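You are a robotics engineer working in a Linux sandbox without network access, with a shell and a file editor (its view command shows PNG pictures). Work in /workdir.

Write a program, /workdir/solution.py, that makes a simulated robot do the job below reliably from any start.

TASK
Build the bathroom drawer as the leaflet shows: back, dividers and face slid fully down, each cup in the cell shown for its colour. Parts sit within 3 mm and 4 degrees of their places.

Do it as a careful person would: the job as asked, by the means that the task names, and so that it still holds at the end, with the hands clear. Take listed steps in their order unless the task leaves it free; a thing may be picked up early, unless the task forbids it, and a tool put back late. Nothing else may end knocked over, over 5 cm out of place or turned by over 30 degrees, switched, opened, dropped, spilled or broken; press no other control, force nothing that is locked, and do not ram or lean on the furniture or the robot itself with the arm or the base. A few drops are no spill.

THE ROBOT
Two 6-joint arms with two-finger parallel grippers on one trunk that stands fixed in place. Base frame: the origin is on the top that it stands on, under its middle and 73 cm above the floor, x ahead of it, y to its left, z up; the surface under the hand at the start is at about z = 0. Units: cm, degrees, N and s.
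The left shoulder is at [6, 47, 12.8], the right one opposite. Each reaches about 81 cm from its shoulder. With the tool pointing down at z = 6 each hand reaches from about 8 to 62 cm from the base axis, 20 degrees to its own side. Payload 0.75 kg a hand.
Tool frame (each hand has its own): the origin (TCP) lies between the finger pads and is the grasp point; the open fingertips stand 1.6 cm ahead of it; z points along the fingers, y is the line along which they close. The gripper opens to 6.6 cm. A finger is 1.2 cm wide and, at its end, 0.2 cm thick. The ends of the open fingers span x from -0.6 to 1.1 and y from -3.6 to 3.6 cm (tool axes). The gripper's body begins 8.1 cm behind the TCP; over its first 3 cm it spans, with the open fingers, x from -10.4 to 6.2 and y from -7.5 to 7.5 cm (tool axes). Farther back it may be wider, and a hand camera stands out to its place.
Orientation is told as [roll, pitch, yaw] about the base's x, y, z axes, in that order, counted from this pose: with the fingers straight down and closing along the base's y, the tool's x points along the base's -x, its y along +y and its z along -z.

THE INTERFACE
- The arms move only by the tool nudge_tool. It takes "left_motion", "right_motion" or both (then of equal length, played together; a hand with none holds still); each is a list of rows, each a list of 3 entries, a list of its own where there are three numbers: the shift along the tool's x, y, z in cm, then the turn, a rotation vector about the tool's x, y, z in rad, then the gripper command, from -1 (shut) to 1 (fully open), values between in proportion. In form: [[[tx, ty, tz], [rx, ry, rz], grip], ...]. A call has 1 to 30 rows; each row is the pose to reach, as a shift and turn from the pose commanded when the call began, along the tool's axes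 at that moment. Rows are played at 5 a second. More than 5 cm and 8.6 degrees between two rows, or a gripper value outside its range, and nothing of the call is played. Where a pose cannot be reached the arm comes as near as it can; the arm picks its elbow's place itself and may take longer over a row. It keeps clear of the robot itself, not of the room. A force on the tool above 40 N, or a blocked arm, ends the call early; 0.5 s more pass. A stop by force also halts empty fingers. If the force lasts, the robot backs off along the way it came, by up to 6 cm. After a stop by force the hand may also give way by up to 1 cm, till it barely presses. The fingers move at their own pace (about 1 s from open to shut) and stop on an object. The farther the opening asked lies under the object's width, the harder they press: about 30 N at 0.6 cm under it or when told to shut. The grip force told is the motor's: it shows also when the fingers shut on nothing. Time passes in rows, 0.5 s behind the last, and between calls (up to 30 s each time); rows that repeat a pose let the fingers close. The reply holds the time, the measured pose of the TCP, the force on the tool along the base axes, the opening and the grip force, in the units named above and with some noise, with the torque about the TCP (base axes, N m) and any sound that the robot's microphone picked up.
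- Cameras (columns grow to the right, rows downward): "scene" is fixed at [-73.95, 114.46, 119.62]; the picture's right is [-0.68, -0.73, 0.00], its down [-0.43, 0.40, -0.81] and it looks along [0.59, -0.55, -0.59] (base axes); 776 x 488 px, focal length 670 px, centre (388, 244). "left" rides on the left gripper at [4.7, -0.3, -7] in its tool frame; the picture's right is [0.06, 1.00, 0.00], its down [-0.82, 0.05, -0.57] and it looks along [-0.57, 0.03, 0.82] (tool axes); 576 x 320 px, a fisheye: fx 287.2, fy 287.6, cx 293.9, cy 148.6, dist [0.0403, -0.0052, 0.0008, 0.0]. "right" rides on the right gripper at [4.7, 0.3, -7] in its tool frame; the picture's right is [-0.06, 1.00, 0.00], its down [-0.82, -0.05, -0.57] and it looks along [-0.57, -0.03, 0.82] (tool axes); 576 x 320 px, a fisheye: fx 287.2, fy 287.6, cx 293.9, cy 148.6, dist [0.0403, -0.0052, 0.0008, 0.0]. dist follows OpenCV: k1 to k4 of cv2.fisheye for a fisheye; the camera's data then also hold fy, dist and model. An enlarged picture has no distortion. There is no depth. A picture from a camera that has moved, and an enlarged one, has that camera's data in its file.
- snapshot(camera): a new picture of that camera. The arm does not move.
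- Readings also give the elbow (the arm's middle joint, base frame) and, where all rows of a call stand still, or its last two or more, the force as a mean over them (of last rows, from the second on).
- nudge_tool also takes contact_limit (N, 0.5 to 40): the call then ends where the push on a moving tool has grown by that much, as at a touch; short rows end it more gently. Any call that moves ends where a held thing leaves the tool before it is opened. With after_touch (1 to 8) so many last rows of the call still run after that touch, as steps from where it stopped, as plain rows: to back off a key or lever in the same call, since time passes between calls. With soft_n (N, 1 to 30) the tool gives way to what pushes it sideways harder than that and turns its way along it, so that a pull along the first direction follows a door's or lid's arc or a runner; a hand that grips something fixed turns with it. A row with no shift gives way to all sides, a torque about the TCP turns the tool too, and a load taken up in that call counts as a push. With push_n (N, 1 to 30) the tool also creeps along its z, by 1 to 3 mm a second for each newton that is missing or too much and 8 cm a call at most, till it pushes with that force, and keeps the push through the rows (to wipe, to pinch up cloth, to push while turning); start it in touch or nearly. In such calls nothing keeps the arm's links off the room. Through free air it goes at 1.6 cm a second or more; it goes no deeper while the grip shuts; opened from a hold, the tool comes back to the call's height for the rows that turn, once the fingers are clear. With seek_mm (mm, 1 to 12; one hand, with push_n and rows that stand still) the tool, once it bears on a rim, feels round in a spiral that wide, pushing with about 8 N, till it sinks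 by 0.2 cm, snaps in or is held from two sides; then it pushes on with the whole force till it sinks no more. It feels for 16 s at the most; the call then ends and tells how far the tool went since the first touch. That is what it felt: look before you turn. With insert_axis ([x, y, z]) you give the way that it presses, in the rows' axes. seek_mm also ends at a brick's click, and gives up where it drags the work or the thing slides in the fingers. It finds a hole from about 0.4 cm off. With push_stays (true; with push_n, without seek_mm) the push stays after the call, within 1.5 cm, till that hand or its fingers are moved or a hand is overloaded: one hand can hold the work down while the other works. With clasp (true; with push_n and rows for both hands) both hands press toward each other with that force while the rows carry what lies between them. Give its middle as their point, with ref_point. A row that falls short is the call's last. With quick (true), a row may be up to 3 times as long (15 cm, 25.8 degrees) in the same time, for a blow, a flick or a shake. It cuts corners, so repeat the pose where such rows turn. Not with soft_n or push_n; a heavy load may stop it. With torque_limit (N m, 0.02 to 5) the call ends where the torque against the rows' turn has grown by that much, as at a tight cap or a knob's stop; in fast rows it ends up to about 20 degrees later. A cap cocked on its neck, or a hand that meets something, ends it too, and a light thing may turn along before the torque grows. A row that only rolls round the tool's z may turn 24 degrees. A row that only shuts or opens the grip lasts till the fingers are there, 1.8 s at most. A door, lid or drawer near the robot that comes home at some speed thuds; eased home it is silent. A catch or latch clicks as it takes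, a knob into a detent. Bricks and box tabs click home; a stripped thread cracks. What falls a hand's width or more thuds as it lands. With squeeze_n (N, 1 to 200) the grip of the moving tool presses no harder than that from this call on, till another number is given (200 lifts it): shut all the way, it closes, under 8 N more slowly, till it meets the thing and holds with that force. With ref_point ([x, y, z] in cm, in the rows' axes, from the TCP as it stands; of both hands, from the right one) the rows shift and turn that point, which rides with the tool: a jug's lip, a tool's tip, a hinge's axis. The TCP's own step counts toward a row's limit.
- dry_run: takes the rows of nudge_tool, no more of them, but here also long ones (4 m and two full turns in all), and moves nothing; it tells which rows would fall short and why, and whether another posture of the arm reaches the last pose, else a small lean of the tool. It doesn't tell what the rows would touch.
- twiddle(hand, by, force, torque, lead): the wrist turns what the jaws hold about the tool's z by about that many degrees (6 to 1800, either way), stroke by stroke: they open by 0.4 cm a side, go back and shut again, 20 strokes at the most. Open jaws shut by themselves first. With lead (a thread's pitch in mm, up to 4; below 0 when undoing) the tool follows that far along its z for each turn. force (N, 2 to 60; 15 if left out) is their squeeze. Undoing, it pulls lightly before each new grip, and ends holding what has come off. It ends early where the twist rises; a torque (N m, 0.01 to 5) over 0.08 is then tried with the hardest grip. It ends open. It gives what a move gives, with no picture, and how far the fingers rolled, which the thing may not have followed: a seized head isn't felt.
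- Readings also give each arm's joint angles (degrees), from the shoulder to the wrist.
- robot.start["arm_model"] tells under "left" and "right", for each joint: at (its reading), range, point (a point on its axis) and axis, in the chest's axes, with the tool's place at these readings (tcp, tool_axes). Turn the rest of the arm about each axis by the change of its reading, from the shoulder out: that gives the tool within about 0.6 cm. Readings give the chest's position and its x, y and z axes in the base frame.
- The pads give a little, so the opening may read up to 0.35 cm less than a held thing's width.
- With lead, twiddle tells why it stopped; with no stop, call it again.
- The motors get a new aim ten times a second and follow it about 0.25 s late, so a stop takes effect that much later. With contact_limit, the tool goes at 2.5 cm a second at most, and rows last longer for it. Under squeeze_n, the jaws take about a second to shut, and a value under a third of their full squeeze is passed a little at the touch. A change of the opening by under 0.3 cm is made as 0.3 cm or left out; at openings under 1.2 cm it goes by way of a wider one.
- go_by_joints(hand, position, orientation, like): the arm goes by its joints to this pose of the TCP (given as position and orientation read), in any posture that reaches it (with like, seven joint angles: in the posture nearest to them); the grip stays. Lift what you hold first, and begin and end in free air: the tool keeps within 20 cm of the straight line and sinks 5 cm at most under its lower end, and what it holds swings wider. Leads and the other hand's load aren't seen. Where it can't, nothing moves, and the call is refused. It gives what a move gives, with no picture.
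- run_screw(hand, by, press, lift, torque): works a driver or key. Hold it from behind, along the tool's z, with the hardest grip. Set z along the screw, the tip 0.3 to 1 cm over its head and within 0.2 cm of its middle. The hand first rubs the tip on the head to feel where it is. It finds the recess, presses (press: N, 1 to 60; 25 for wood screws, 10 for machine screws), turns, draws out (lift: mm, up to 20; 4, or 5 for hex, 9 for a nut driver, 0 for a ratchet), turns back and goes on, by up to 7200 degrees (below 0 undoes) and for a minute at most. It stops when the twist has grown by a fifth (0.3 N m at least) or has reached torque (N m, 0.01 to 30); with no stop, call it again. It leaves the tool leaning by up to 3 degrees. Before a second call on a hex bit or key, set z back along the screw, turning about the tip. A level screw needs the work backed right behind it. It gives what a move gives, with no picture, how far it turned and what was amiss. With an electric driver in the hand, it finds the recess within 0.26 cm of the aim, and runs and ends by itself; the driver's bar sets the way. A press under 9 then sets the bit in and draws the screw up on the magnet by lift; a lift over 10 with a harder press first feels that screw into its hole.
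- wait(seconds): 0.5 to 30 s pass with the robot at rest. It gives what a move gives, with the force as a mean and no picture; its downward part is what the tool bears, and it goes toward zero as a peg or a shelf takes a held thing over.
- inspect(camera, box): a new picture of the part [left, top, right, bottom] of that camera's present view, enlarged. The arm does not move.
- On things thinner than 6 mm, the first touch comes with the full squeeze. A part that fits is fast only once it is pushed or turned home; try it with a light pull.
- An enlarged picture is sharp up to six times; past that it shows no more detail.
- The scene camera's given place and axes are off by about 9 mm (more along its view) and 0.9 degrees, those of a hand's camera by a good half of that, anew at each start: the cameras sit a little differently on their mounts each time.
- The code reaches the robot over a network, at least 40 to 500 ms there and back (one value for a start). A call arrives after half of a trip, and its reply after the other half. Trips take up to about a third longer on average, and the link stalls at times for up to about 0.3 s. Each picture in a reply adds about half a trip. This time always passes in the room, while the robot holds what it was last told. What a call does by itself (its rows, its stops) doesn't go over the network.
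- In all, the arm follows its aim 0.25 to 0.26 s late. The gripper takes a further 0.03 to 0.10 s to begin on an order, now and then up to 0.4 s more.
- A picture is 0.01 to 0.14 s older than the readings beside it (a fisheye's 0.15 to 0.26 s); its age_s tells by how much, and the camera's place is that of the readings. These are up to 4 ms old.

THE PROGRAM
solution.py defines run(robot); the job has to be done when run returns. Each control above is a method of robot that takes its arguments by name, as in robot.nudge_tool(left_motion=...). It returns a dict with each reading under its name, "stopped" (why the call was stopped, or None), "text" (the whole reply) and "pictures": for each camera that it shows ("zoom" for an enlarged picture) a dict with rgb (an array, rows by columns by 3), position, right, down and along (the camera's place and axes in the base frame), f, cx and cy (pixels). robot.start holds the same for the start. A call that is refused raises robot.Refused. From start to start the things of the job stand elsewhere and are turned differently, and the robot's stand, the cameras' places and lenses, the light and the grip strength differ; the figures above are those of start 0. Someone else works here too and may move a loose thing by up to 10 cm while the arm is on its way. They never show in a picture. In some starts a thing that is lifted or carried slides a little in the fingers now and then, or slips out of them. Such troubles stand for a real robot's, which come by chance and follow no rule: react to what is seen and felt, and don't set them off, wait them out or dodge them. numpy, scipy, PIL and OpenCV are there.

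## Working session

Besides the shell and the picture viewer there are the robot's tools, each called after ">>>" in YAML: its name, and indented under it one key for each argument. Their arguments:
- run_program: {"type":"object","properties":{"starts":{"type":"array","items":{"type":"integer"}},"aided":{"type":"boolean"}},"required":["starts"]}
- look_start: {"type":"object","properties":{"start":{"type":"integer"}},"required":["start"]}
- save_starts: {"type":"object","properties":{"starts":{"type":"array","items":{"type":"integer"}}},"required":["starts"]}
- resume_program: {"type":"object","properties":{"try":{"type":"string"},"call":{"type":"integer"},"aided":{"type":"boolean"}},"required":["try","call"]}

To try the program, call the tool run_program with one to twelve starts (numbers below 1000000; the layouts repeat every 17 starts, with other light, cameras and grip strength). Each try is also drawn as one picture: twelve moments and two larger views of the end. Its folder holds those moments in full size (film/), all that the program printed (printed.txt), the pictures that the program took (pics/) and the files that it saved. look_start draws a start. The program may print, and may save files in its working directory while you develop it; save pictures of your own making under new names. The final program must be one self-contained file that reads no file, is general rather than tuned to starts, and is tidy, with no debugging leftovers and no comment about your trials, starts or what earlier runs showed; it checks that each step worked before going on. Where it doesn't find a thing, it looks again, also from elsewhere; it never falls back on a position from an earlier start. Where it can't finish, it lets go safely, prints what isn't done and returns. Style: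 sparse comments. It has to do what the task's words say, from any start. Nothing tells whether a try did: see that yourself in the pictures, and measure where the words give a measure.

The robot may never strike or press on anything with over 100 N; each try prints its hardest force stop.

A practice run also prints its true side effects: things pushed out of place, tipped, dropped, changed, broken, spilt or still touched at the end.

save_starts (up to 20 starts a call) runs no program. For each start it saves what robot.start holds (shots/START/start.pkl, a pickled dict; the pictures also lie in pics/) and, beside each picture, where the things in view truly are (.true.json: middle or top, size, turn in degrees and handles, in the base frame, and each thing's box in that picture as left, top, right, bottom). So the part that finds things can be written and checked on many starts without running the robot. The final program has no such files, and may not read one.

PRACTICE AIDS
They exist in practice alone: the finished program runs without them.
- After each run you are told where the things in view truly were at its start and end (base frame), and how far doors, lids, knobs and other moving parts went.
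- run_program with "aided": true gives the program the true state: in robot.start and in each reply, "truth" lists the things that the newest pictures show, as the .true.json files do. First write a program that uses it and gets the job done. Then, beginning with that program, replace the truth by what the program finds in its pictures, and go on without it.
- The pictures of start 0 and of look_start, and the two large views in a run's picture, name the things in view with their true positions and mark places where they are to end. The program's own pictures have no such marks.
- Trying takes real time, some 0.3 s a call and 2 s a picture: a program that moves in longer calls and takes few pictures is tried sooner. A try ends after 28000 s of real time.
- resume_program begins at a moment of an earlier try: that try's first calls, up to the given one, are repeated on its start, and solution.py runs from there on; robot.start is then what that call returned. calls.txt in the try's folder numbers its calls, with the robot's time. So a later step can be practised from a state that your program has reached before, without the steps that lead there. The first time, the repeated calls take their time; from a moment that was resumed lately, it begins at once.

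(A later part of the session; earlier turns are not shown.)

```bash
cd /workdir && cat src/e_plan.py src/f_scene.py
```

```text
# ---------------------------------------------------------------- keeping clear

HAND_BOXES = [((-2.8, -7.6, -11), (2.8, 7.6, -7.8)), ((-3.5, -3, -20), (3.5, 3, -8)),
              ((-10.8, -2.6, -14.2), (-3, 2.6, -9.2)), ((2, -1.6, -11), (6.1, 1.6, -6.6))]


def lump(boxes, T=np.eye(4)):
    return Thing(Body(boxes, [((0, 0, 0), (0, 0, 0.1))]), T)


def balls_in(box, radius):
    """Balls (x, y, z, radius) that nearly fill a box."""
    low, high = np.array(box, float)
    radius = min(radius, 0.62 * (high - low).min())
    axes = [np.linspace(a + 0.75 * radius, b - 0.75 * radius, 1 + math.ceil((b - a - 1.5 * radius) / max(1.5 * radius, 0.9)))
            if b - a > 1.7 * radius else [(a + b) / 2] for a, b in zip(low, high)]
    return [(*p, radius) for p in itertools.product(*axes)]


def finger_span(depth):
    """A finger's x range and thickness at this distance from its tip."""
    return -0.2 - 0.365 * depth, 0.85 + 0.21 * depth, min(0.24 + 0.44 * depth, 2.7)


PALM = [b for box, radius in zip(HAND_BOXES, (2, 3.6, 2, 1.4)) for b in balls_in(box, radius)]
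PALM_BALLS = len(PALM)


@functools.lru_cache(maxsize=64)
def hand_balls(width):
    balls = list(PALM)
    for depth in (0.1, 0.5, 1.0, 1.6, 2.3, 3.1, 4.1, 5.3, 6.8, 8.3):
        low, high, thick = finger_span(min(depth, 7.2))
        radius = thick / 2
        for x in np.linspace(low + 0.7 * radius, high - 0.7 * radius, 3):
            balls += [(x, sign * (width / 2 + radius), 1.62 - depth, radius) for sign in (-1, 1)]
    return np.array(balls)


@functools.lru_cache(maxsize=64)
def hand_body(width):
    boxes = list(HAND_BOXES)
    for near, far in ((0, 1.2), (1.2, 2.8), (2.8, 5), (5, 9.4)):
        low, high, thick = finger_span(min(far, 7.2))
        boxes += mirrored([((low, width / 2, 1.7 - near), (high, width / 2 + thick, 1.6 - far))], (1, -1, 1))
    return lump(boxes).body


@functools.lru_cache(maxsize=None)
def body_balls(body):
    return np.array([b for box in body.solid for b in balls_in(box, 1.0)])


def moved_balls(T, balls):
    return np.column_stack([apply(T, balls[:, :3]), balls[:, 3]])


def bar(a, b, radius):
    along = b - a
    R = axes_zy(along, np.cross(EZ, along) + 1e-6 * EY)
    return lump([((-radius, -radius, -0.7 * radius), (radius, radius, np.linalg.norm(along) + 0.7 * radius))], pose(a, R))


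def arm_things(arm, q=None, width=None):
    elbow, wrist, T = arm.linkage.links(arm.q if q is None else q)
    hand = Thing(hand_body(round(arm.width if width is None else width, 1)), T)
    return [hand, bar(elbow, wrist, 4.5), bar(arm.given.shoulder, elbow, 4)]


def stands(arms):
    """The top that the robot stands on, its post and its arms' feet."""
    boxes = [((-60, -120, -10), (120, 120, 0)), ((-6, -6, 0), (5.5, 6, 14)), ((-25, -5, 0), (3, 5, 90))]
    for arm in arms:
        x, y, _ = arm.given.shoulder
        boxes += [((x - a, y - b, 0), (x + a, y + b, z)) for a, b, z in
                  ((10.3, 4.5, 1.2), (4.5, 10.3, 1.2), (8, 8, 1.2), (6.6, 3.5, 16), (3.5, 6.6, 16), (5.3, 5.3, 16))]
        boxes.append(((x - 22, y - 6, 0), (x, y + 6, 8)))
    return lump(boxes)


class Room:
    """Distances from balls to the solid boxes of some things."""

    def __init__(self, things):
        self.axes = np.concatenate([np.tile(t.T[:3, :3].T, (len(t.body.solid), 1)) for t in things])
        middles = np.concatenate([apply(t.T, t.body.solid.mean(1)) for t in things])
        self.offset = (self.axes * np.repeat(middles, 3, axis=0)).sum(1)[:, None].astype(np.float32)
        self.half = np.concatenate([np.diff(t.body.solid, axis=1).ravel() / 2 for t in things])[:, None].astype(np.float32)
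        self.axes = self.axes.astype(np.float32)

    def distances(self, balls):
        balls = balls.astype(np.float32)
        d = np.maximum(np.abs(self.axes @ balls[:, :3].T - self.offset) - self.half, 0)
        d *= d
        return np.sqrt((d[0::3] + d[1::3] + d[2::3]).min(0)) - balls[:, 3]

    def clearance(self, balls):
        return float(self.distances(balls).min())


def arm_balls(arm, q, hand):
    elbow, wrist, T = arm.linkage.links(q)
    links = np.column_stack([elbow + np.outer(np.linspace(0, 1, 7), wrist - elbow), np.full(7, 5.0)])
    return np.vstack([moved_balls(T, hand), links])


def carried_balls(arm):
    hand = hand_balls(round(arm.width, 1))
    return np.vstack([hand, moved_balls(arm.in_hand, body_balls(arm.held.body))]) if arm.held else hand


def find_way(arm, goal, room, margin):
    """Corners of a short joint path to the goal that keeps the margin, or None."""
    hand, levers = carried_balls(arm), rad(np.array([55, 55, 42, 24, 24, 15]))

    def clear(q):
        return room.clearance(arm_balls(arm, q, hand))

    def length(a, b):
        return float(np.linalg.norm((a - b) * levers))

    def passable(i, j):
        a, b, total, s = nodes[i], nodes[j], length(nodes[i], nodes[j]), 0
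        while s < total:
            room_here = clear(a + (b - a) * s / total)
            need = min(margin, free[i] + 0.15 * s - 0.1, free[j] + 0.15 * (total - s) - 0.1)
            if room_here < need:
                return False
            s += max(0.8, room_here - need)
        return True

    nodes = [arm.q, goal]
    free = [clear(q) for q in nodes]
    if passable(0, 1):
        return [goal]
    rng, ends, known = np.random.default_rng(2), [arm.linkage.fk(q) for q in nodes], {(0, 1): False}
    for spread in (0, 12, 30):
        extra = [arm.linkage.ik(shifted(T, up * EZ + back * unit(arm.given.shoulder - T[:3, 3])))
                 for T in ends for up in (3, 7, 13, 20) for back in (0, 7)] if not spread else []
        for t in rng.random(50):
            q = nodes[0] + (goal - nodes[0]) * t + rng.normal(size=6) * spread
            q[1:3] -= rng.random(2) * (30, 15)
            extra.append(q if arm.linkage.chain.room(q) > 8 else None)
        for q in extra:
            if q is not None and clear(q) > margin:
                nodes.append(q), free.append(margin + 1)
        heap, done = [(0, 0, 0, (0,))], set()
        while heap:
            _, cost, i, route = heapq.heappop(heap)
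            if i in done:
                continue
            if i:
                if route[-2:] not in known:
                    known[route[-2:]] = passable(*route[-2:])
                if not known[route[-2:]]:
                    continue
            if i == 1:
                return [nodes[k] for k in route[1:]]
            done.add(i)
            for j in set(range(len(nodes))) - done if len(route) < 5 else {1}:
                step = cost + length(nodes[i], nodes[j]) + 6
                heapq.heappush(heap, (step + length(nodes[j], goal), step, j, route + (j,)))
    return None


# ---------------------------------------------------------------- looking round

def level(T, z):
    return pose([T[0, 3], T[1, 3], z], rz(yaw_of(T)))


def sliding(owners, pivot, shift, turn):
    return Free(owners, pivot, [shift, shift, 1e-3], [1e-3, 1e-3, turn])


class Scene:
    """What is known of the work top, and the moves that take the cameras round it."""

    def __init__(self, robot):
        self.left, self.right = self.arms = Arm(robot, "left"), Arm(robot, "right")
        self.left.other, self.right.other = self.right, self.left
        self.stands = stands(self.arms)
        self.rng = np.random.default_rng(0)
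        self.unseen = [lump([((8, -70, 0), (70, 70, 13)), ((47, -70, 0), (70, 70, 29))])]
        self.things, self.views = [], []
        self.board = self.shell = None

    def obstacles(self, arm, without=()):
        things = [t for t in self.things if t is not arm.held and t not in without]
        return [self.stands] + self.unseen + things + arm_things(arm.other)

    def in_sight(self, arm):
        return self.things + arm_things(arm.other)

    def go(self, arm, q, margin=2.5, pace=1.0):
        if not arm.anchored:
            arm.anchor()
        way = None if q is None else find_way(arm, q, Room(self.obstacles(arm)), margin)
        if way is None:
            raise NoWay(f"no free way for the {arm.side} arm")
        stopped = arm.travel(way, pace)
        if stopped:
            raise Trouble(f"the {arm.side} arm was stopped: {stopped}")

    def park(self, arm):
        side = np.sign(arm.given.shoulder[1])
        q = arm.linkage.ik(pose([20, 38 * side, 30], rz(-35 * side) @ DOWN))
        if np.abs(q - arm.q).max() > 4:
            self.go(arm, q, 3)

    def viewpoints(self, arm, target, distance, steep, count=200, margin=3.0, also=()):
        """Free arm postures whose camera has the target in the clear part of its view."""
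        room, hand = Room(self.obstacles(arm) + list(also)), carried_balls(arm)
        found = []
        for _ in range(20 * count):
            around, roll = self.rng.uniform(0, 360, 2)
            toward = -(rz(around) @ ry(-self.rng.uniform(*steep)))[:, 0]
            R = axes_zy(toward, rz(roll) @ EX + 0.01 * EZ) @ rx(-self.rng.uniform(15, 22))
            camera = pose(target - toward * self.rng.uniform(*distance), R)
            q = arm.linkage.ik(camera @ inv(arm.linkage.mount), 7)
            if q is not None and abs(q[3]) < 120 and room.clearance(arm_balls(arm, q, hand)) > margin:
                found.append((q, camera))
                if len(found) == count:
                    break
        return found

    def wide_look(self, arm, target, first=False):
        """A wide picture from a posture unlike the earlier ones, so that it also tells about the arm."""
        options = self.viewpoints(arm, target, (38, 44) if first else (27, 36), (65, 90) if first else (48, 88), 40, 4.5)
        if not options:
            return None
        earlier = [v.q for v in self.views if v.arm is arm]
        if first:
            q = max(options, key=lambda o: abs(o[1][1, 0]) - np.abs(o[0] - arm.q).max() / 300)[0]
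        else:
            def novelty(option):
                apart = np.abs(np.array(earlier + [arm.q]) - option[0]) / [25, 30, 30, 45, 30, 90]
                return np.minimum(apart, 1).sum(1).min() - np.abs(option[0] - arm.q).max() / 150
            q = max(options, key=novelty)[0]
        self.go(arm, q, 4)
        return arm.picture()

    def find_mount(self, arm, view):
        """Where the camera sits on the hand, from the fingertips that it sees."""
        placed = view.T
        view.T, view.blocked = arm.linkage.given_mount, np.zeros_like(view.blocked)
        pairs, free = [(view, Thing(make_fingers(arm.width), np.eye(4)))], Free(view, view.T[:3, 3], 0.55, 0.5)
        fit = search(pairs, free, blur=6, count=5000)
        found = view.T, whitener(refine(pairs, [free], (), (3, 2.5)), 0.03, 0.05)
        view.T, view.maps = placed, {}
        if fit < 0.6:
            return False
        self.mounts[arm] = found
        return True

    def find_board(self, view):
        board = Thing(BOARD, pose([31, 0, 0]), "board")
        kit = [board] + [Thing(body, board.T @ pose([x, y, BOARD_TOP]), name) for name, body, (x, y) in RACKS]
        tries = []
        for y in (-8, -4, 0, 4, 8):
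            free = Free(kit, view.T[:3, 3], [1.2, 2, 1], [2, 2.5, 4])
            start = [t.T for t in kit], free.pivot, free.moved
            for thing in kit:
                thing.T = shifted(thing.T, y * EY)
            tries.append((search([(view, t) for t in kit], free, kit, 8, 8000, 3), board.T))
            restore(free, start)
        fit, found = max(tries, key=lambda t: t[0])
        if fit < 0.36:
            return False
        move = level(found, 0) @ inv(board.T)
        for thing in kit:
            thing.T = move @ thing.T
        view.T = board.T @ inv(found) @ view.T
        self.board, self.things = board, kit
        return True

    def register(self, view, doubt):
        """Finds the camera's true pose from the kit's edges."""
        others = self.in_sight(view.arm)
        free = Free(view, view.arm.tool[:3, 3], 0.3 + 0.4 * doubt, 0.6 + 2.2 * doubt)
        view.fit = search([(view, t) for t in self.things], free, others, 8, int(2500 + 7000 * doubt ** 2))
        view.maps = {}
        return view.fit > 0.36

    def adjust(self):
        """Refits cameras and things together, then the arms to the cameras."""
        loose = [t for t in self.things if t.body in (SHELL, FACE) and fit_of(self.views, t, self.things) > 0.45]
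        pairs = [(v, t) for v in self.views for t in self.things if t.body not in (FACE, CUP, LEAFLET) or t in loose]
        frees = [Free(v, v.T[:3, 3], 1, 2) for v in self.views] + [sliding(t, t.middle, 0.5, 2) for t in loose]
        covariance = refine(pairs, frees, self.things, (4, 2.5, 2.5))
        for k, view in enumerate(self.views):
            view.weight = whitener(3 * covariance[6 * k:6 * k + 6, 6 * k:6 * k + 6], 0.03, 0.07)
        self.calibrate()

    def calibrate(self):
        frame, misfit = calibrate(self.arms, self.views, self.mounts)
        for owner in self.things + self.views:
            owner.T = frame @ owner.T
        return misfit

    def ground(self, points):
        inside = (np.abs(apply(inv(self.board.T), points)[..., :2]) < BOARD.high[:2]).all(-1)
        return np.where(inside, BOARD_TOP, 0.0)

    def candidates(self, views, body, rests, spots, count, apart, variants=3, blur=6):
        """The likeliest poses of a body, a few unlike ones for each of the best spots."""
        spots = spots + np.outer(self.ground(spots), EZ)
        scores, found = sweep(views, body, rests, spots, blur), []
        turns = np.array([[gap(a, b)[1] for b in rests] for a in rests])
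        for _ in range(count):
            near = np.linalg.norm(spots - spots[scores.max(0).argmax()], axis=1) < apart
            local = scores * near
            for _ in range(variants):
                k, n = np.unravel_index(local.argmax(), local.shape)
                found.append(shifted(rests[k], spots[n]))
                local[turns[k] < 50] = 0
            scores[:, near] = 0
        return found

    def facing(self, views, point, count):
        """The pictures that show a point best."""
        def merit(view):
            uv = view.project(point + 4 * np.vstack([np.eye(3), -np.eye(3)]))
            return view.shows(uv).mean() - np.linalg.norm(view.T[:3, 3] - point) / 150
        return sorted((v for v in views if v.shows(v.project(point))), key=merit)[::-1][:count]

    def find_shell(self, views):
        rests = [resting(SHELL, rz(a)) for a in range(0, 360, 5)]
        x, y, _ = self.board.T[:3, 3]
        known = [t for t in self.things if t.body is not SHELL]
        views, found = self.facing(views, np.array([x, y, 4]), 5) or views, []
        for view in views:
            explain(view, known)
        for T in self.candidates(views, SHELL, rests, grid((x - 14.5, x + 14.5), (y - 18, y + 18), 1.0), 3, 2, 3, 7):
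            shell = Thing(SHELL, level(T, BOARD_TOP))
            found.append((search([(v, shell) for v in views], sliding(shell, shell.middle, 0.7, 2.5), known, 4, 600), shell.T))
        fit, T = max(found, key=lambda f: f[0])
        if fit < 0.42:
            return False
        if self.shell is None:
            self.shell = Thing(SHELL, T, "shell")
            self.things.append(self.shell)
        self.shell.T = T
        return True

    def survey(self):
        self.mounts = {}
        for arm in self.arms:
            self.park(arm)
        spots = {self.left: [(0, 8), (-8, 24), (4, 30), (0, 2), (-12, 36), (-10, 12), (2, 16)],
                 self.right: [(0, -8), (0, -28), (-4, -36), (0, -2), (4, -30), (-8, -14), (2, -16)]}
        for arm in self.right, self.left:
            taken = 0
            for x, y in spots[arm] * 2:
                target = apply(self.board.T if self.board else pose([31, 0, 0]), [x, y, 3])
                view = self.wide_look(arm, target, taken == 0)
                if view is None:
                    continue
                if arm not in self.mounts and self.find_mount(arm, view):
                    self.calibrate()
                    view.T = arm.linkage.fk(view.q) @ arm.linkage.mount
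                view.blocked = arm.finger_mask(view)
                doubt = 0.2 if self.board is None else (1.5, 1.2, 1, 0.7, 0.5)[min(taken, 4)]
                if (self.board or self.find_board(view)) and self.register(view, doubt):
                    self.views.append(view)
                    taken += 1
                    if self.shell is None:
                        self.find_shell(self.views[-3:])
                    self.adjust()
                if taken == len(spots[arm]):
                    break
            if taken < 4 or arm not in self.mounts:
                raise Trouble(f"the {arm.side} camera does not show the kit")
            self.park(arm)
        if not self.find_shell(self.views):
            raise Trouble("the drawer shell was not found")
        for view in self.views:
            view.T = view.arm.linkage.fk(view.q) @ view.arm.linkage.mount
        self.adjust()
```

```bash
cd /workdir && cat src/g_grasp.py src/h_find.py
```

```text
# ---------------------------------------------------------------- choosing grips

class Grip:
    """The tool's pose in a body's frame; `inserts` tells whether the part can be put in with it."""

    def __init__(self, point, approach, across, width, cost, inserts=False, give=0.0):
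        self.T = pose(point, axes_zy(approach, across))
        self.width, self.cost, self.inserts, self.give = width, cost, inserts, give
        self.opening = round(min(6.6, width + 1.5 + 0.04 * abs(give)), 1)


WEIGHT = {LONG: 0.4, SHORT: 0.3, BACK: 0.85, FACE: 2.8, CUP: 0.3}


def plate_grips(body):
    (_, near, _), (half, far, height) = body.solid[0]
    thick, y, heavy = far - near, (near + far) / 2, WEIGHT[body]
    depth = 0.45 if body is FACE else 0.9
    offsets = {LONG: (1.6, 3, 4.4, 7.8, 10), SHORT: (0, 1.3, 4.7, 6.5)}.get(body, (0, 2, 4, 6.3, 10.8))
    offsets = sorted({s * x for x in offsets for s in (-1, 1)})
    grips = []
    for side in (-1, 1):
        for x, tilt in itertools.product(offsets, (0, 12, -12, 24, -24, 36, -36, 50, -50, 65, -65)):
            cost = (0.08 + 0.12 * heavy) * abs(x) + 0.3 * (tilt / 20) ** 2
            grips.append(Grip((x, y, height - depth), ry(tilt) @ -EZ, side * EY, thick, cost, True))
            grips.append(Grip((x, y, 0.9), ry(tilt) @ EZ, side * EY, thick, cost + 0.5))
        for end, z, tilt in itertools.product((-1, 1), (0.3, 0.7), (0, 30, -30)):
            grips.append(Grip((end * (half - 1), y, z * height), ry(tilt) @ EX * -end, side * EY, thick, 1.5 + 1.6 * heavy))
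        if height < 6.5:
            for x, face, tilt in itertools.product(offsets, (-1, 1), (0, 20, -20)):
                approach = rz(tilt) @ EY * face
                point = np.array([x, y + face * (thick / 2 - 0.08 - 0.55 * abs(approach[0])), height / 2]) - 1.62 * approach
                grips.append(Grip(point, approach, side * EZ, height, 3 + 0.2 * abs(x) + abs(tilt) / 15))
    return grips


def cup_grips():
    grips = []
    for quarter, side in itertools.product(range(4), (-1, 1)):
        turn = rz(90 * quarter)
        for tilt, z in itertools.product((0, 12, 24, 36, 48), (4.75, 5.3)):
            if tilt or quarter < 2:
                approach = turn @ ry(tilt) @ -EZ
                grips.append(Grip(np.array([0, 0, z]) - 1.2 * approach, approach, turn @ EY * side, 5.15,
                                  0.3 * (tilt / 20) ** 2 + 0.7 * (z - 4.75), True))
        for tilt, z in itertools.product((45, 60, 75, 90, 110, 135, 160, 180), (1.8, 3.3, 4.6)):
            approach = turn @ ry(tilt) @ -EZ
            grips.append(Grip(np.array([0, 0, z]) - 0.6 * approach, approach, turn @ EY * side, 4.85 + z / 18, 1 + tilt / 200))
    return grips


@functools.lru_cache(maxsize=None)
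def grips_of(body):
    """All grips in which the open hand is clear of the body itself."""
    room = Room([Thing(body, np.eye(4))])
    grips = cup_grips() if body is CUP else plate_grips(body)
    for grip in grips:
        balls = moved_balls(grip.T, hand_balls(grip.opening))
        grip.clear = room.clearance(balls[:PALM_BALLS]) > 0.7 and room.clearance(balls[PALM_BALLS:]) > 0.02
    return sorted((g for g in grips if g.clear), key=lambda g: g.cost)


def strain(arm, q):
    """How much a posture is to be shunned: a stretched elbow, joints near their ends, a straight wrist."""
    bend = q[2] - arm.given.crank
    return (max(0, 45 - bend) / 22) ** 2 + max(0, 14 - arm.linkage.chain.room(q)) / 12 + max(0, 28 - q[4]) / 15


def reach_cost(arm, poses, opening, room, margin=0.2):
    """Cost of passing the hand through these poses, or infinity."""
    qs, tightest = [], 9
    for T in poses:
        q = arm.linkage.ik(T, 3.5)
        if q is None or (qs and np.abs(q - qs[-1]).max() > 50):
            return math.inf
        qs.append(q)
    for q in qs:
        balls = arm_balls(arm, q, hand_balls(opening))
        tightest = min(tightest, room.clearance(balls))
        if tightest < margin:
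            return math.inf
    return max(strain(arm, q) for q in qs) + max(0, 1 - tightest)


def backed(T, distance):
    return T @ pose([0, 0, -distance])


@functools.lru_cache(maxsize=None)
def hands_on(body):
    return np.array([np.vstack([moved_balls(backed(g.T, d), hand_balls(g.opening)) for d in (0, 3)]) for g in grips_of(body)])


@functools.lru_cache(maxsize=4000)
def hands_apart(body, grip):
    """Clearance between a hand on the body and a second one in each grip, also while either comes or goes."""
    room, hands = Room([Thing(hand_body(grip.opening), backed(grip.T, d)) for d in (0, 3)]), hands_on(body)
    return dict(zip(grips_of(body), room.distances(hands.reshape(-1, 4)).reshape(len(hands), -1).min(1)))


def twist_on(grip, body, R):
    """Torque of the body's weight on a grip, weighted by how badly fingers bear it."""
    torque = grip.T[:3, :3].T @ np.cross(body.middle - grip.T[:3, 3], R.T @ -EZ) * WEIGHT[body]
    return float(np.linalg.norm(torque * [0.3, 1, 0.5]))


MEETING_TURNS = [rz(a) @ ry(b) @ rx(c) for a in range(0, 360, 20) for b in (0, 20, -20, 45, -45, 80, -80)
                 for c in (0, 30, -30, 60, -60, 90, -90, 135, -135, 180)]


def meeting(body, giver, given, taker, taken, room):
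    """A pose in the air where both hands can hold the body, with its cost."""
    span = unit(taker.given.shoulder - giver.given.shoulder)
    between, options = (given.T[:3, 3] + taken.T[:3, 3]) / 2, []
    for R in MEETING_TURNS:
        a, b = R @ given.T[:3, 2], R @ taken.T[:3, 2]
        if a @ span > -0.25 and b @ span < 0.25 and max(a[2], b[2]) < 0.35:
            options.append((0.15 * (twist_on(given, body, R) + twist_on(taken, body, R)) + 0.5 * (b - a) @ span, R))
    best = math.inf, None
    for cost, R in sorted(options, key=lambda o: o[0])[:40]:
        for x, y, z in itertools.product((27, 21, 33), (0, 6, -6), (17, 22, 28)):
            T = pose(np.array([x, y, z]) - R @ between, R)
            qs = [arm.linkage.ik(backed(T @ grip.T, d), 8) for arm, grip in ((giver, given), (taker, taken)) for d in (0, 7)]
            if any(q is None for q in qs) or max(np.abs(qs[0] - qs[1]).max(), np.abs(qs[2] - qs[3]).max()) > 40:
                continue
            total = cost + strain(giver, qs[0]) + strain(taker, qs[2]) + 0.05 * z
            if total >= best[0]:
                continue
            first, second = arm_balls(giver, qs[0], hand_balls(given.opening)), arm_balls(taker, qs[2], hand_balls(taken.opening))
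            if (room.clearance(np.vstack([first, second, moved_balls(T, body_balls(body))])) > 3
                    and Room(arm_things(giver, qs[0])[1:]).clearance(second) > 3
                    and Room(arm_things(taker, qs[2])[1:]).clearance(first) > 3):
                best = total, T
    return best


class Goal:
    """A place in the shell for a part, in each of the turns that come to the same."""

    def __init__(self, name, body, point, turns, lift, colour=None):
        self.name, self.body, self.lift, self.colour = name, body, lift, colour
        self.poses = [pose(point, rz(a)) for a in turns]


def release_height(body, grip, T, room):
    """How far over its seat a part has to be let go for the fingers to stay clear."""
    for height in np.arange(0, 2.2, 0.3) if body is CUP else (0,):
        if room.clearance(moved_balls(shifted(T, height * EZ) @ grip.T, hand_balls(parting(grip)))) > 0.22:
            return height
    return None


def parting(grip):
    return round(min(6.6, grip.width + 0.8), 1)


def placing(arm, grip, goal, shell, room):
    """Cost, seat (in the shell's frame) and release height of the best way to put the part in with this grip."""
    best = math.inf, None, None
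    for seat in goal.poses if grip.inserts else ():
        T = shell.T @ seat
        if arm.linkage.ik(T @ grip.T) is None:
            continue
        height = release_height(goal.body, grip, T, room)
        if height is not None:
            low = shifted(T, height * EZ) @ grip.T
            poses = [backed(low, 4), low, shifted(T, goal.lift / 2 * EZ) @ grip.T, shifted(T, (goal.lift + 1.5) * EZ) @ grip.T]
            cost = reach_cost(arm, poses, parting(grip), room) + 0.4 * height + grip.cost
            best = min(best, (cost, seat, height), key=lambda b: b[0])
    return best


def picking(arm, grip, thing, room):
    T = thing.T @ grip.T
    margin = 0.02 if grip.cost >= 3 else 0.25
    return reach_cost(arm, [backed(T, 6), backed(T, 3), T, shifted(T, 4 * EZ)], grip.opening, room, margin) + grip.cost


HANDOVER, HAND_GAP = 4.0, 1.2


def best_chain(body, firsts, lasts, room, bound=math.inf):
    """The cheapest way from a first hold to a last one through one or two handovers.

    Holds are (cost, arm, grip); returns the cost and a list of (arm, grip, meeting pose)."""
    firsts, lasts = sorted(firsts, key=lambda h: h[0]), sorted(lasts, key=lambda h: h[0])[:70]
    chains = []
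    for last_cost, arm, last in lasts:
        apart = hands_apart(body, last)
        fitting = [(cost + HANDOVER + max(0, 3 - apart[grip]) + last_cost, [(giver, grip), (arm, last)])
                   for cost, giver, grip in firsts if giver is not arm and apart[grip] > HAND_GAP]
        chains += sorted(fitting, key=lambda c: c[0])[:6]
    for (cost, giver, grip), (last_cost, arm, last) in itertools.product(firsts[:8], lasts[:20]):
        if giver is arm:
            before, after = hands_apart(body, grip), hands_apart(body, last)
            middles = [g for g in grips_of(body) if min(before[g], after[g]) > HAND_GAP + 0.5][:3]
            chains += [(cost + g.cost + 2 * HANDOVER + last_cost, [(arm, grip), (arm.other, g), (arm, last)]) for g in middles]

    @functools.lru_cache(maxsize=None)
    def passing(giver, given, taken):
        return meeting(body, giver, given, giver.other, taken, room)

    best = bound, None
    for tried, (cost, holds) in enumerate(sorted(chains, key=lambda c: c[0])):
        if cost >= best[0] or tried >= (15 if best[1] else 80):
            break
        steps = [holds[0] + (None,)]
        for (giver, given), (taker, taken) in zip(holds, holds[1:]):
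            extra, T = passing(giver, given, taken)
            cost += extra
            steps.append((taker, taken, T))
            if T is None:
                break
        best = min(best, (cost, steps), key=lambda b: b[0])
    return best


# ---------------------------------------------------------------- finding loose things

def resting_poses(body):
    if body is CUP:
        turns = [rz(a) for a in range(0, 90, 15)] + [rz(a) @ ry(88) for a in range(0, 360, 15)]
    elif body is FACE:
        turns = [rz(a) @ rx(t) for a in range(0, 360, 6) for t in (0, 65, 80, 105, 124, -90)]
    else:
        turns = [rz(a) @ rx(t) for a in range(0, 180, 6) for t in (0, 180, 90, -90, 70, -70, 110, -110)]
    return [resting(body, R) for R in turns]


def look_alikes(thing):
    """Poses that fill the same space as the thing's own but differ from it."""
    body = thing.body
    if body is CUP:
        turns = [np.eye(3), rx(180), rx(90), rx(-90), ry(90), ry(-90)]
    else:
        turns = [np.eye(3)] if body is BACK else [np.eye(3), ry(180)]
    middle = body.middle if body is CUP else body.solid[0].mean(0)
    return [thing.T @ pose(middle - R @ middle, R) for R in turns]


def tealness(colours):
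    r, g, b = np.asarray(colours, float).T + 8
    return np.log((g + b) / (2 * r))


CUP_WALLS = np.array([rz(a) @ (x, y, z) for a in range(0, 360, 90) for x in (2.1, 2.6) for y in (-1, 0, 1) for z in (3.5, 4.5, 5.4)])
CELLS = list(itertools.product(range(4), range(3)))


class Finder(Scene):
    def sighted(self, arm, things):
        return arm.picture(np.vstack([apply(t.T, t.body.corners) for t in things]))

    def go_to_best(self, arm, options):
        for q, _ in options[:5]:
            try:
                self.go(arm, q, 2.5)
                return True
            except NoWay:
                continue
        return False

    def vantages(self, arm, things, also=()):
        """Postures from which the camera tells most about the poses of some things, best first."""
        blank, others = arm.blank_view(), self.in_sight(arm)
        size = max(np.linalg.norm(t.body.high - t.body.low) for t in things)
        options = self.viewpoints(arm, things[0].middle, (14 + 0.25 * size, 23 + 0.4 * size), (20, 85), 70, 3, also)

        def doubt(option):
            blank.T = option[1]
            grazing = 1 - abs(unit(blank.T[:3, 3] - things[0].middle) @ things[0].T[:3, 1])
            return (sum(vagueness(blank, t, others) for t in things) * (1 + np.abs(option[0] - arm.q).max() / 500)
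                    * (1 + 2 * grazing ** 2 * (things[0].body is not CUP)))
        return sorted(options, key=doubt)

    def nearer_first(self, point):
        return sorted(self.arms, key=lambda arm: np.linalg.norm(point - arm.given.shoulder - (0, 0, 0)))

    def view_thing(self, thing):
        """A close picture of a thing by whichever free hand can take one."""
        for arm in self.nearer_first(thing.middle):
            if not arm.held:
                if not arm.other.held:
                    self.park(arm.other)
                if self.go_to_best(arm, self.vantages(arm, [thing])):
                    return self.sighted(arm, [thing])
        raise NoWay(f"no camera can be brought to the {thing.name}")

    def view_spot(self, point, count, steep=(45, 88)):
        """Wide pictures of a spot from different sides."""
        views = []
        for arm in self.nearer_first(point):
            if arm.held:
                continue
            if not arm.other.held:
                self.park(arm.other)
            options = self.viewpoints(arm, point, (26, 36), steep, 40, 4)
            while options and len(views) < count:
                options.sort(key=lambda o: -min([np.linalg.norm(o[1][:3, 3] - v.T[:3, 3]) for v in views] + [30]) - o[1][2, 3] / 4)
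                if not self.go_to_best(arm, options):
                    break
                views.append(arm.picture())
            if len(views) == count:
                break
        return views

    def refit(self, views, thing, shift=0.4, turn=3.0, poses=None):
        """Fits a loose thing to the pictures, from its pose or the best of several; returns how well it fits."""
        others, results = [t for t in self.things if t is not thing] + views[0].others, []
        for T in poses or [thing.T]:
            thing.T = T
            search([(v, thing) for v in views], Free(thing, thing.middle, [shift, shift, 0.6 * shift], turn), others, 6, 1500, 3)
            results.append((fit_of(views, thing, others), thing.T))
        fit, thing.T = max(results, key=lambda r: r[0])
        dbg(views, [thing], others, f"refit {thing.name} " + " ".join(f"{r[0]:.2f}" for r in results))  #D
        return fit

    def find_loose(self, views, body, spots, known, count, apart):
        """Fitted poses of a loose body that lie clear of known things, with their fits, best first."""
        for view in views:
            explain(view, known)
        found, room = [], Room([t for t in known if t.body is not BOARD] + [self.stands])
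        for T in self.candidates(views, body, resting_poses(body), spots, count, apart):
            thing = Thing(body, T)
            best = self.facing(views, thing.middle, 3)
            turn = 9 if body is CUP else 4
            search([(v, thing) for v in best], Free(thing, thing.middle, [0.6, 0.6, 0.4], turn), known, 4, 1200, 2)
            if room.clearance(moved_balls(thing.T, body_balls(body))) > -1:
                found.append((fit_of(self.facing(views, thing.middle, 4), thing, known), thing))
        for view in views:
            explain(view, [])
        return sorted(found, key=lambda f: -f[0])

    def examine(self, thing):
        """Looks closely at a loose thing; tells whether it is there."""
        view = self.view_thing(thing)
        before = thing.T
        if self.refit([view], thing, 0.5, 7 if thing.body is CUP else 2, look_alikes(thing)) < 0.55:
            thing.T = before
            return False
        if thing.body is CUP:
            points = apply(thing.T, CUP_WALLS)
            seen = view.shows(view.project(points))
            for other in self.things:
                seen &= ~hidden_by(other.body.boxes, other.T, points, view.T[:3, 3])
            if seen.sum() < 4:
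                return False
            thing.colour = "teal" if np.median(tealness(view.colours(view.project(points[seen])))) > 0.35 else "white"
            print("  cup", thing.colour, np.median(tealness(view.colours(view.project(points[seen])))).round(2), thing.middle.round(1))  #D
        return True

    def discover(self, views, body, name, spots, wanted):
        """Adds up to so many things of a kind that the pictures suggest and a close look confirms."""
        found, tried = [], []
        for fit, thing in self.find_loose(views, body, spots, self.things, wanted + 3, 4 if body is CUP else 3):
            if fit > 0.42 and all(np.linalg.norm(thing.middle - t.middle) > 4 for t in tried):
                thing.name = name
                tried.append(thing)
        self.things += tried
        for thing in tried:
            if len(found) < wanted and self.examine(thing):
                found.append(thing)
            else:
                self.things.remove(thing)
        return found

    def seek(self, body, name, near, wanted=1, views=()):
        """Looks for things of a kind, first round a spot and then all over the top."""
        step, found = 0.8 if body is CUP else 1.2, []
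        further = sorted(([x, y, 2] for x in (20, 36) for y in range(-44, 45, 22)), key=lambda p: np.linalg.norm(p - near))
        for k, spot in enumerate([near] * (1 + bool(views)) + further):
            old = k == 0 and views
            reach = 30 if old and body is CUP else 16
            spots = grid((max(spot[0] - reach, 3), min(spot[0] + reach, 52)), (spot[1] - reach, spot[1] + reach), step)
            pictures = self.facing(views, near, 7 if body is CUP else 4) if old else self.view_spot(np.array(spot, float), 2)
            if pictures:
                found += self.discover(pictures, body, name, spots, wanted - len(found))
            if len(found) == wanted:
                break
        return found

    def find_leaflet(self):
        R = ry(-60) @ rz(-90)
        rests = [pose([*-(rz(a) @ R @ LEAFLET.middle)[:2], 0.33], rz(a) @ R) for a in range(-15, 16, 3)]
        spots, views = grid((48, 68), (-50, 60), 0.8), list(self.views)
        for y in (None, 32, 20, 44, 0, -20, -40):
            if y is not None:
                views = self.view_spot(np.array([50.0, y, 8]), 2, (25, 55))
            for view in views:
                explain(view, self.things)
            scores = sweep(views, LEAFLET, rests, spots, 6, 120)
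            k, n = np.unravel_index(scores.argmax(), scores.shape)
            leaflet = Thing(LEAFLET, shifted(rests[k], spots[n]), "leaflet")
            best = sorted(views, key=lambda v: -len(visible_samples(v, leaflet, self.things)))[:4]
            fit = search([(v, leaflet) for v in best], sliding(leaflet, leaflet.middle, 0.6, 2), self.things, 4, 600)
            print("  leaflet", y, round(fit, 2), leaflet.T[:3, 3].round(1))  #D
            if fit > 0.48:
                pattern = self.read_leaflet(leaflet)
                if pattern:
                    self.things.append(leaflet)
                    return pattern
        raise Trouble("the leaflet could not be read")

    def read_leaflet(self, leaflet):
        """The colour that the drawing from above shows for each cell that takes a cup."""
        cells = np.array([(11.95 + 1.985 * column, 5 + 1.985 * row, 0) for column, row in CELLS])
        middle = apply(leaflet.T, cells.mean(0))
        arm = self.nearer_first(middle)[0]
        self.park(arm.other)
        options = self.viewpoints(arm, middle, (22, 30), (25, 60), 60, 3)
        if not self.go_to_best(arm, sorted(options, key=lambda o: -unit(o[1][:3, 3] - middle) @ leaflet.T[:3, 2])):
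            return None
        view = arm.picture(apply(leaflet.T, [(4, -1, 0), (23, -1, 0), (4, 16, 0), (23, 16, 0)]))
        fit = search([(view, leaflet)], Free(leaflet, middle, 0.4, 1), self.things, 6, 2500)
        patch = np.array([(x, y, 0) for x in (-0.35, 0, 0.35) for y in (-0.35, 0, 0.35)])
        uv = view.project(apply(leaflet.T, cells[:, None] + patch))
        shades = np.median(tealness(view.colours(uv)).reshape(len(CELLS), -1), 1)
        order = np.argsort(-shades)
        steps = -np.diff(shades[order])
        dbg([view], [leaflet], self.things, f"leaflet {fit:.2f} {shades[order].round(2)}")  #D
        if fit < 0.5 or not view.shows(uv).all() or min(steps[1], steps[3]) < 2 * max(steps[0], steps[2], 0.06):
            return None
        return {CELLS[k]: colour for k, colour in zip(order, ("teal", "teal", "white", "white"))}

    def take_stock(self):
        """Finds every part of the kit and reads where the cups go."""
        self.survey()
        checkpoint(self, "surveyed")  #D
        self.find_parts()

    def find_parts(self):
        self.pattern = self.find_leaflet()
        self.unseen = [lump([((8, -70, 0), (70, 70, 9))])]
        for thing in [t for t in self.things if t.body in (BACK, LONG, SHORT, FACE)]:
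            if fit_of(self.views, thing, self.things) < (0.55 if thing.body is FACE else 0.3):
                self.things.remove(thing)
                self.seek(thing.body, thing.name, thing.middle, 1, self.views)
        self.seek(CUP, "cup", apply(self.board.T, [-5, 26, 3]), 4, self.views)
        self.unseen = []
```

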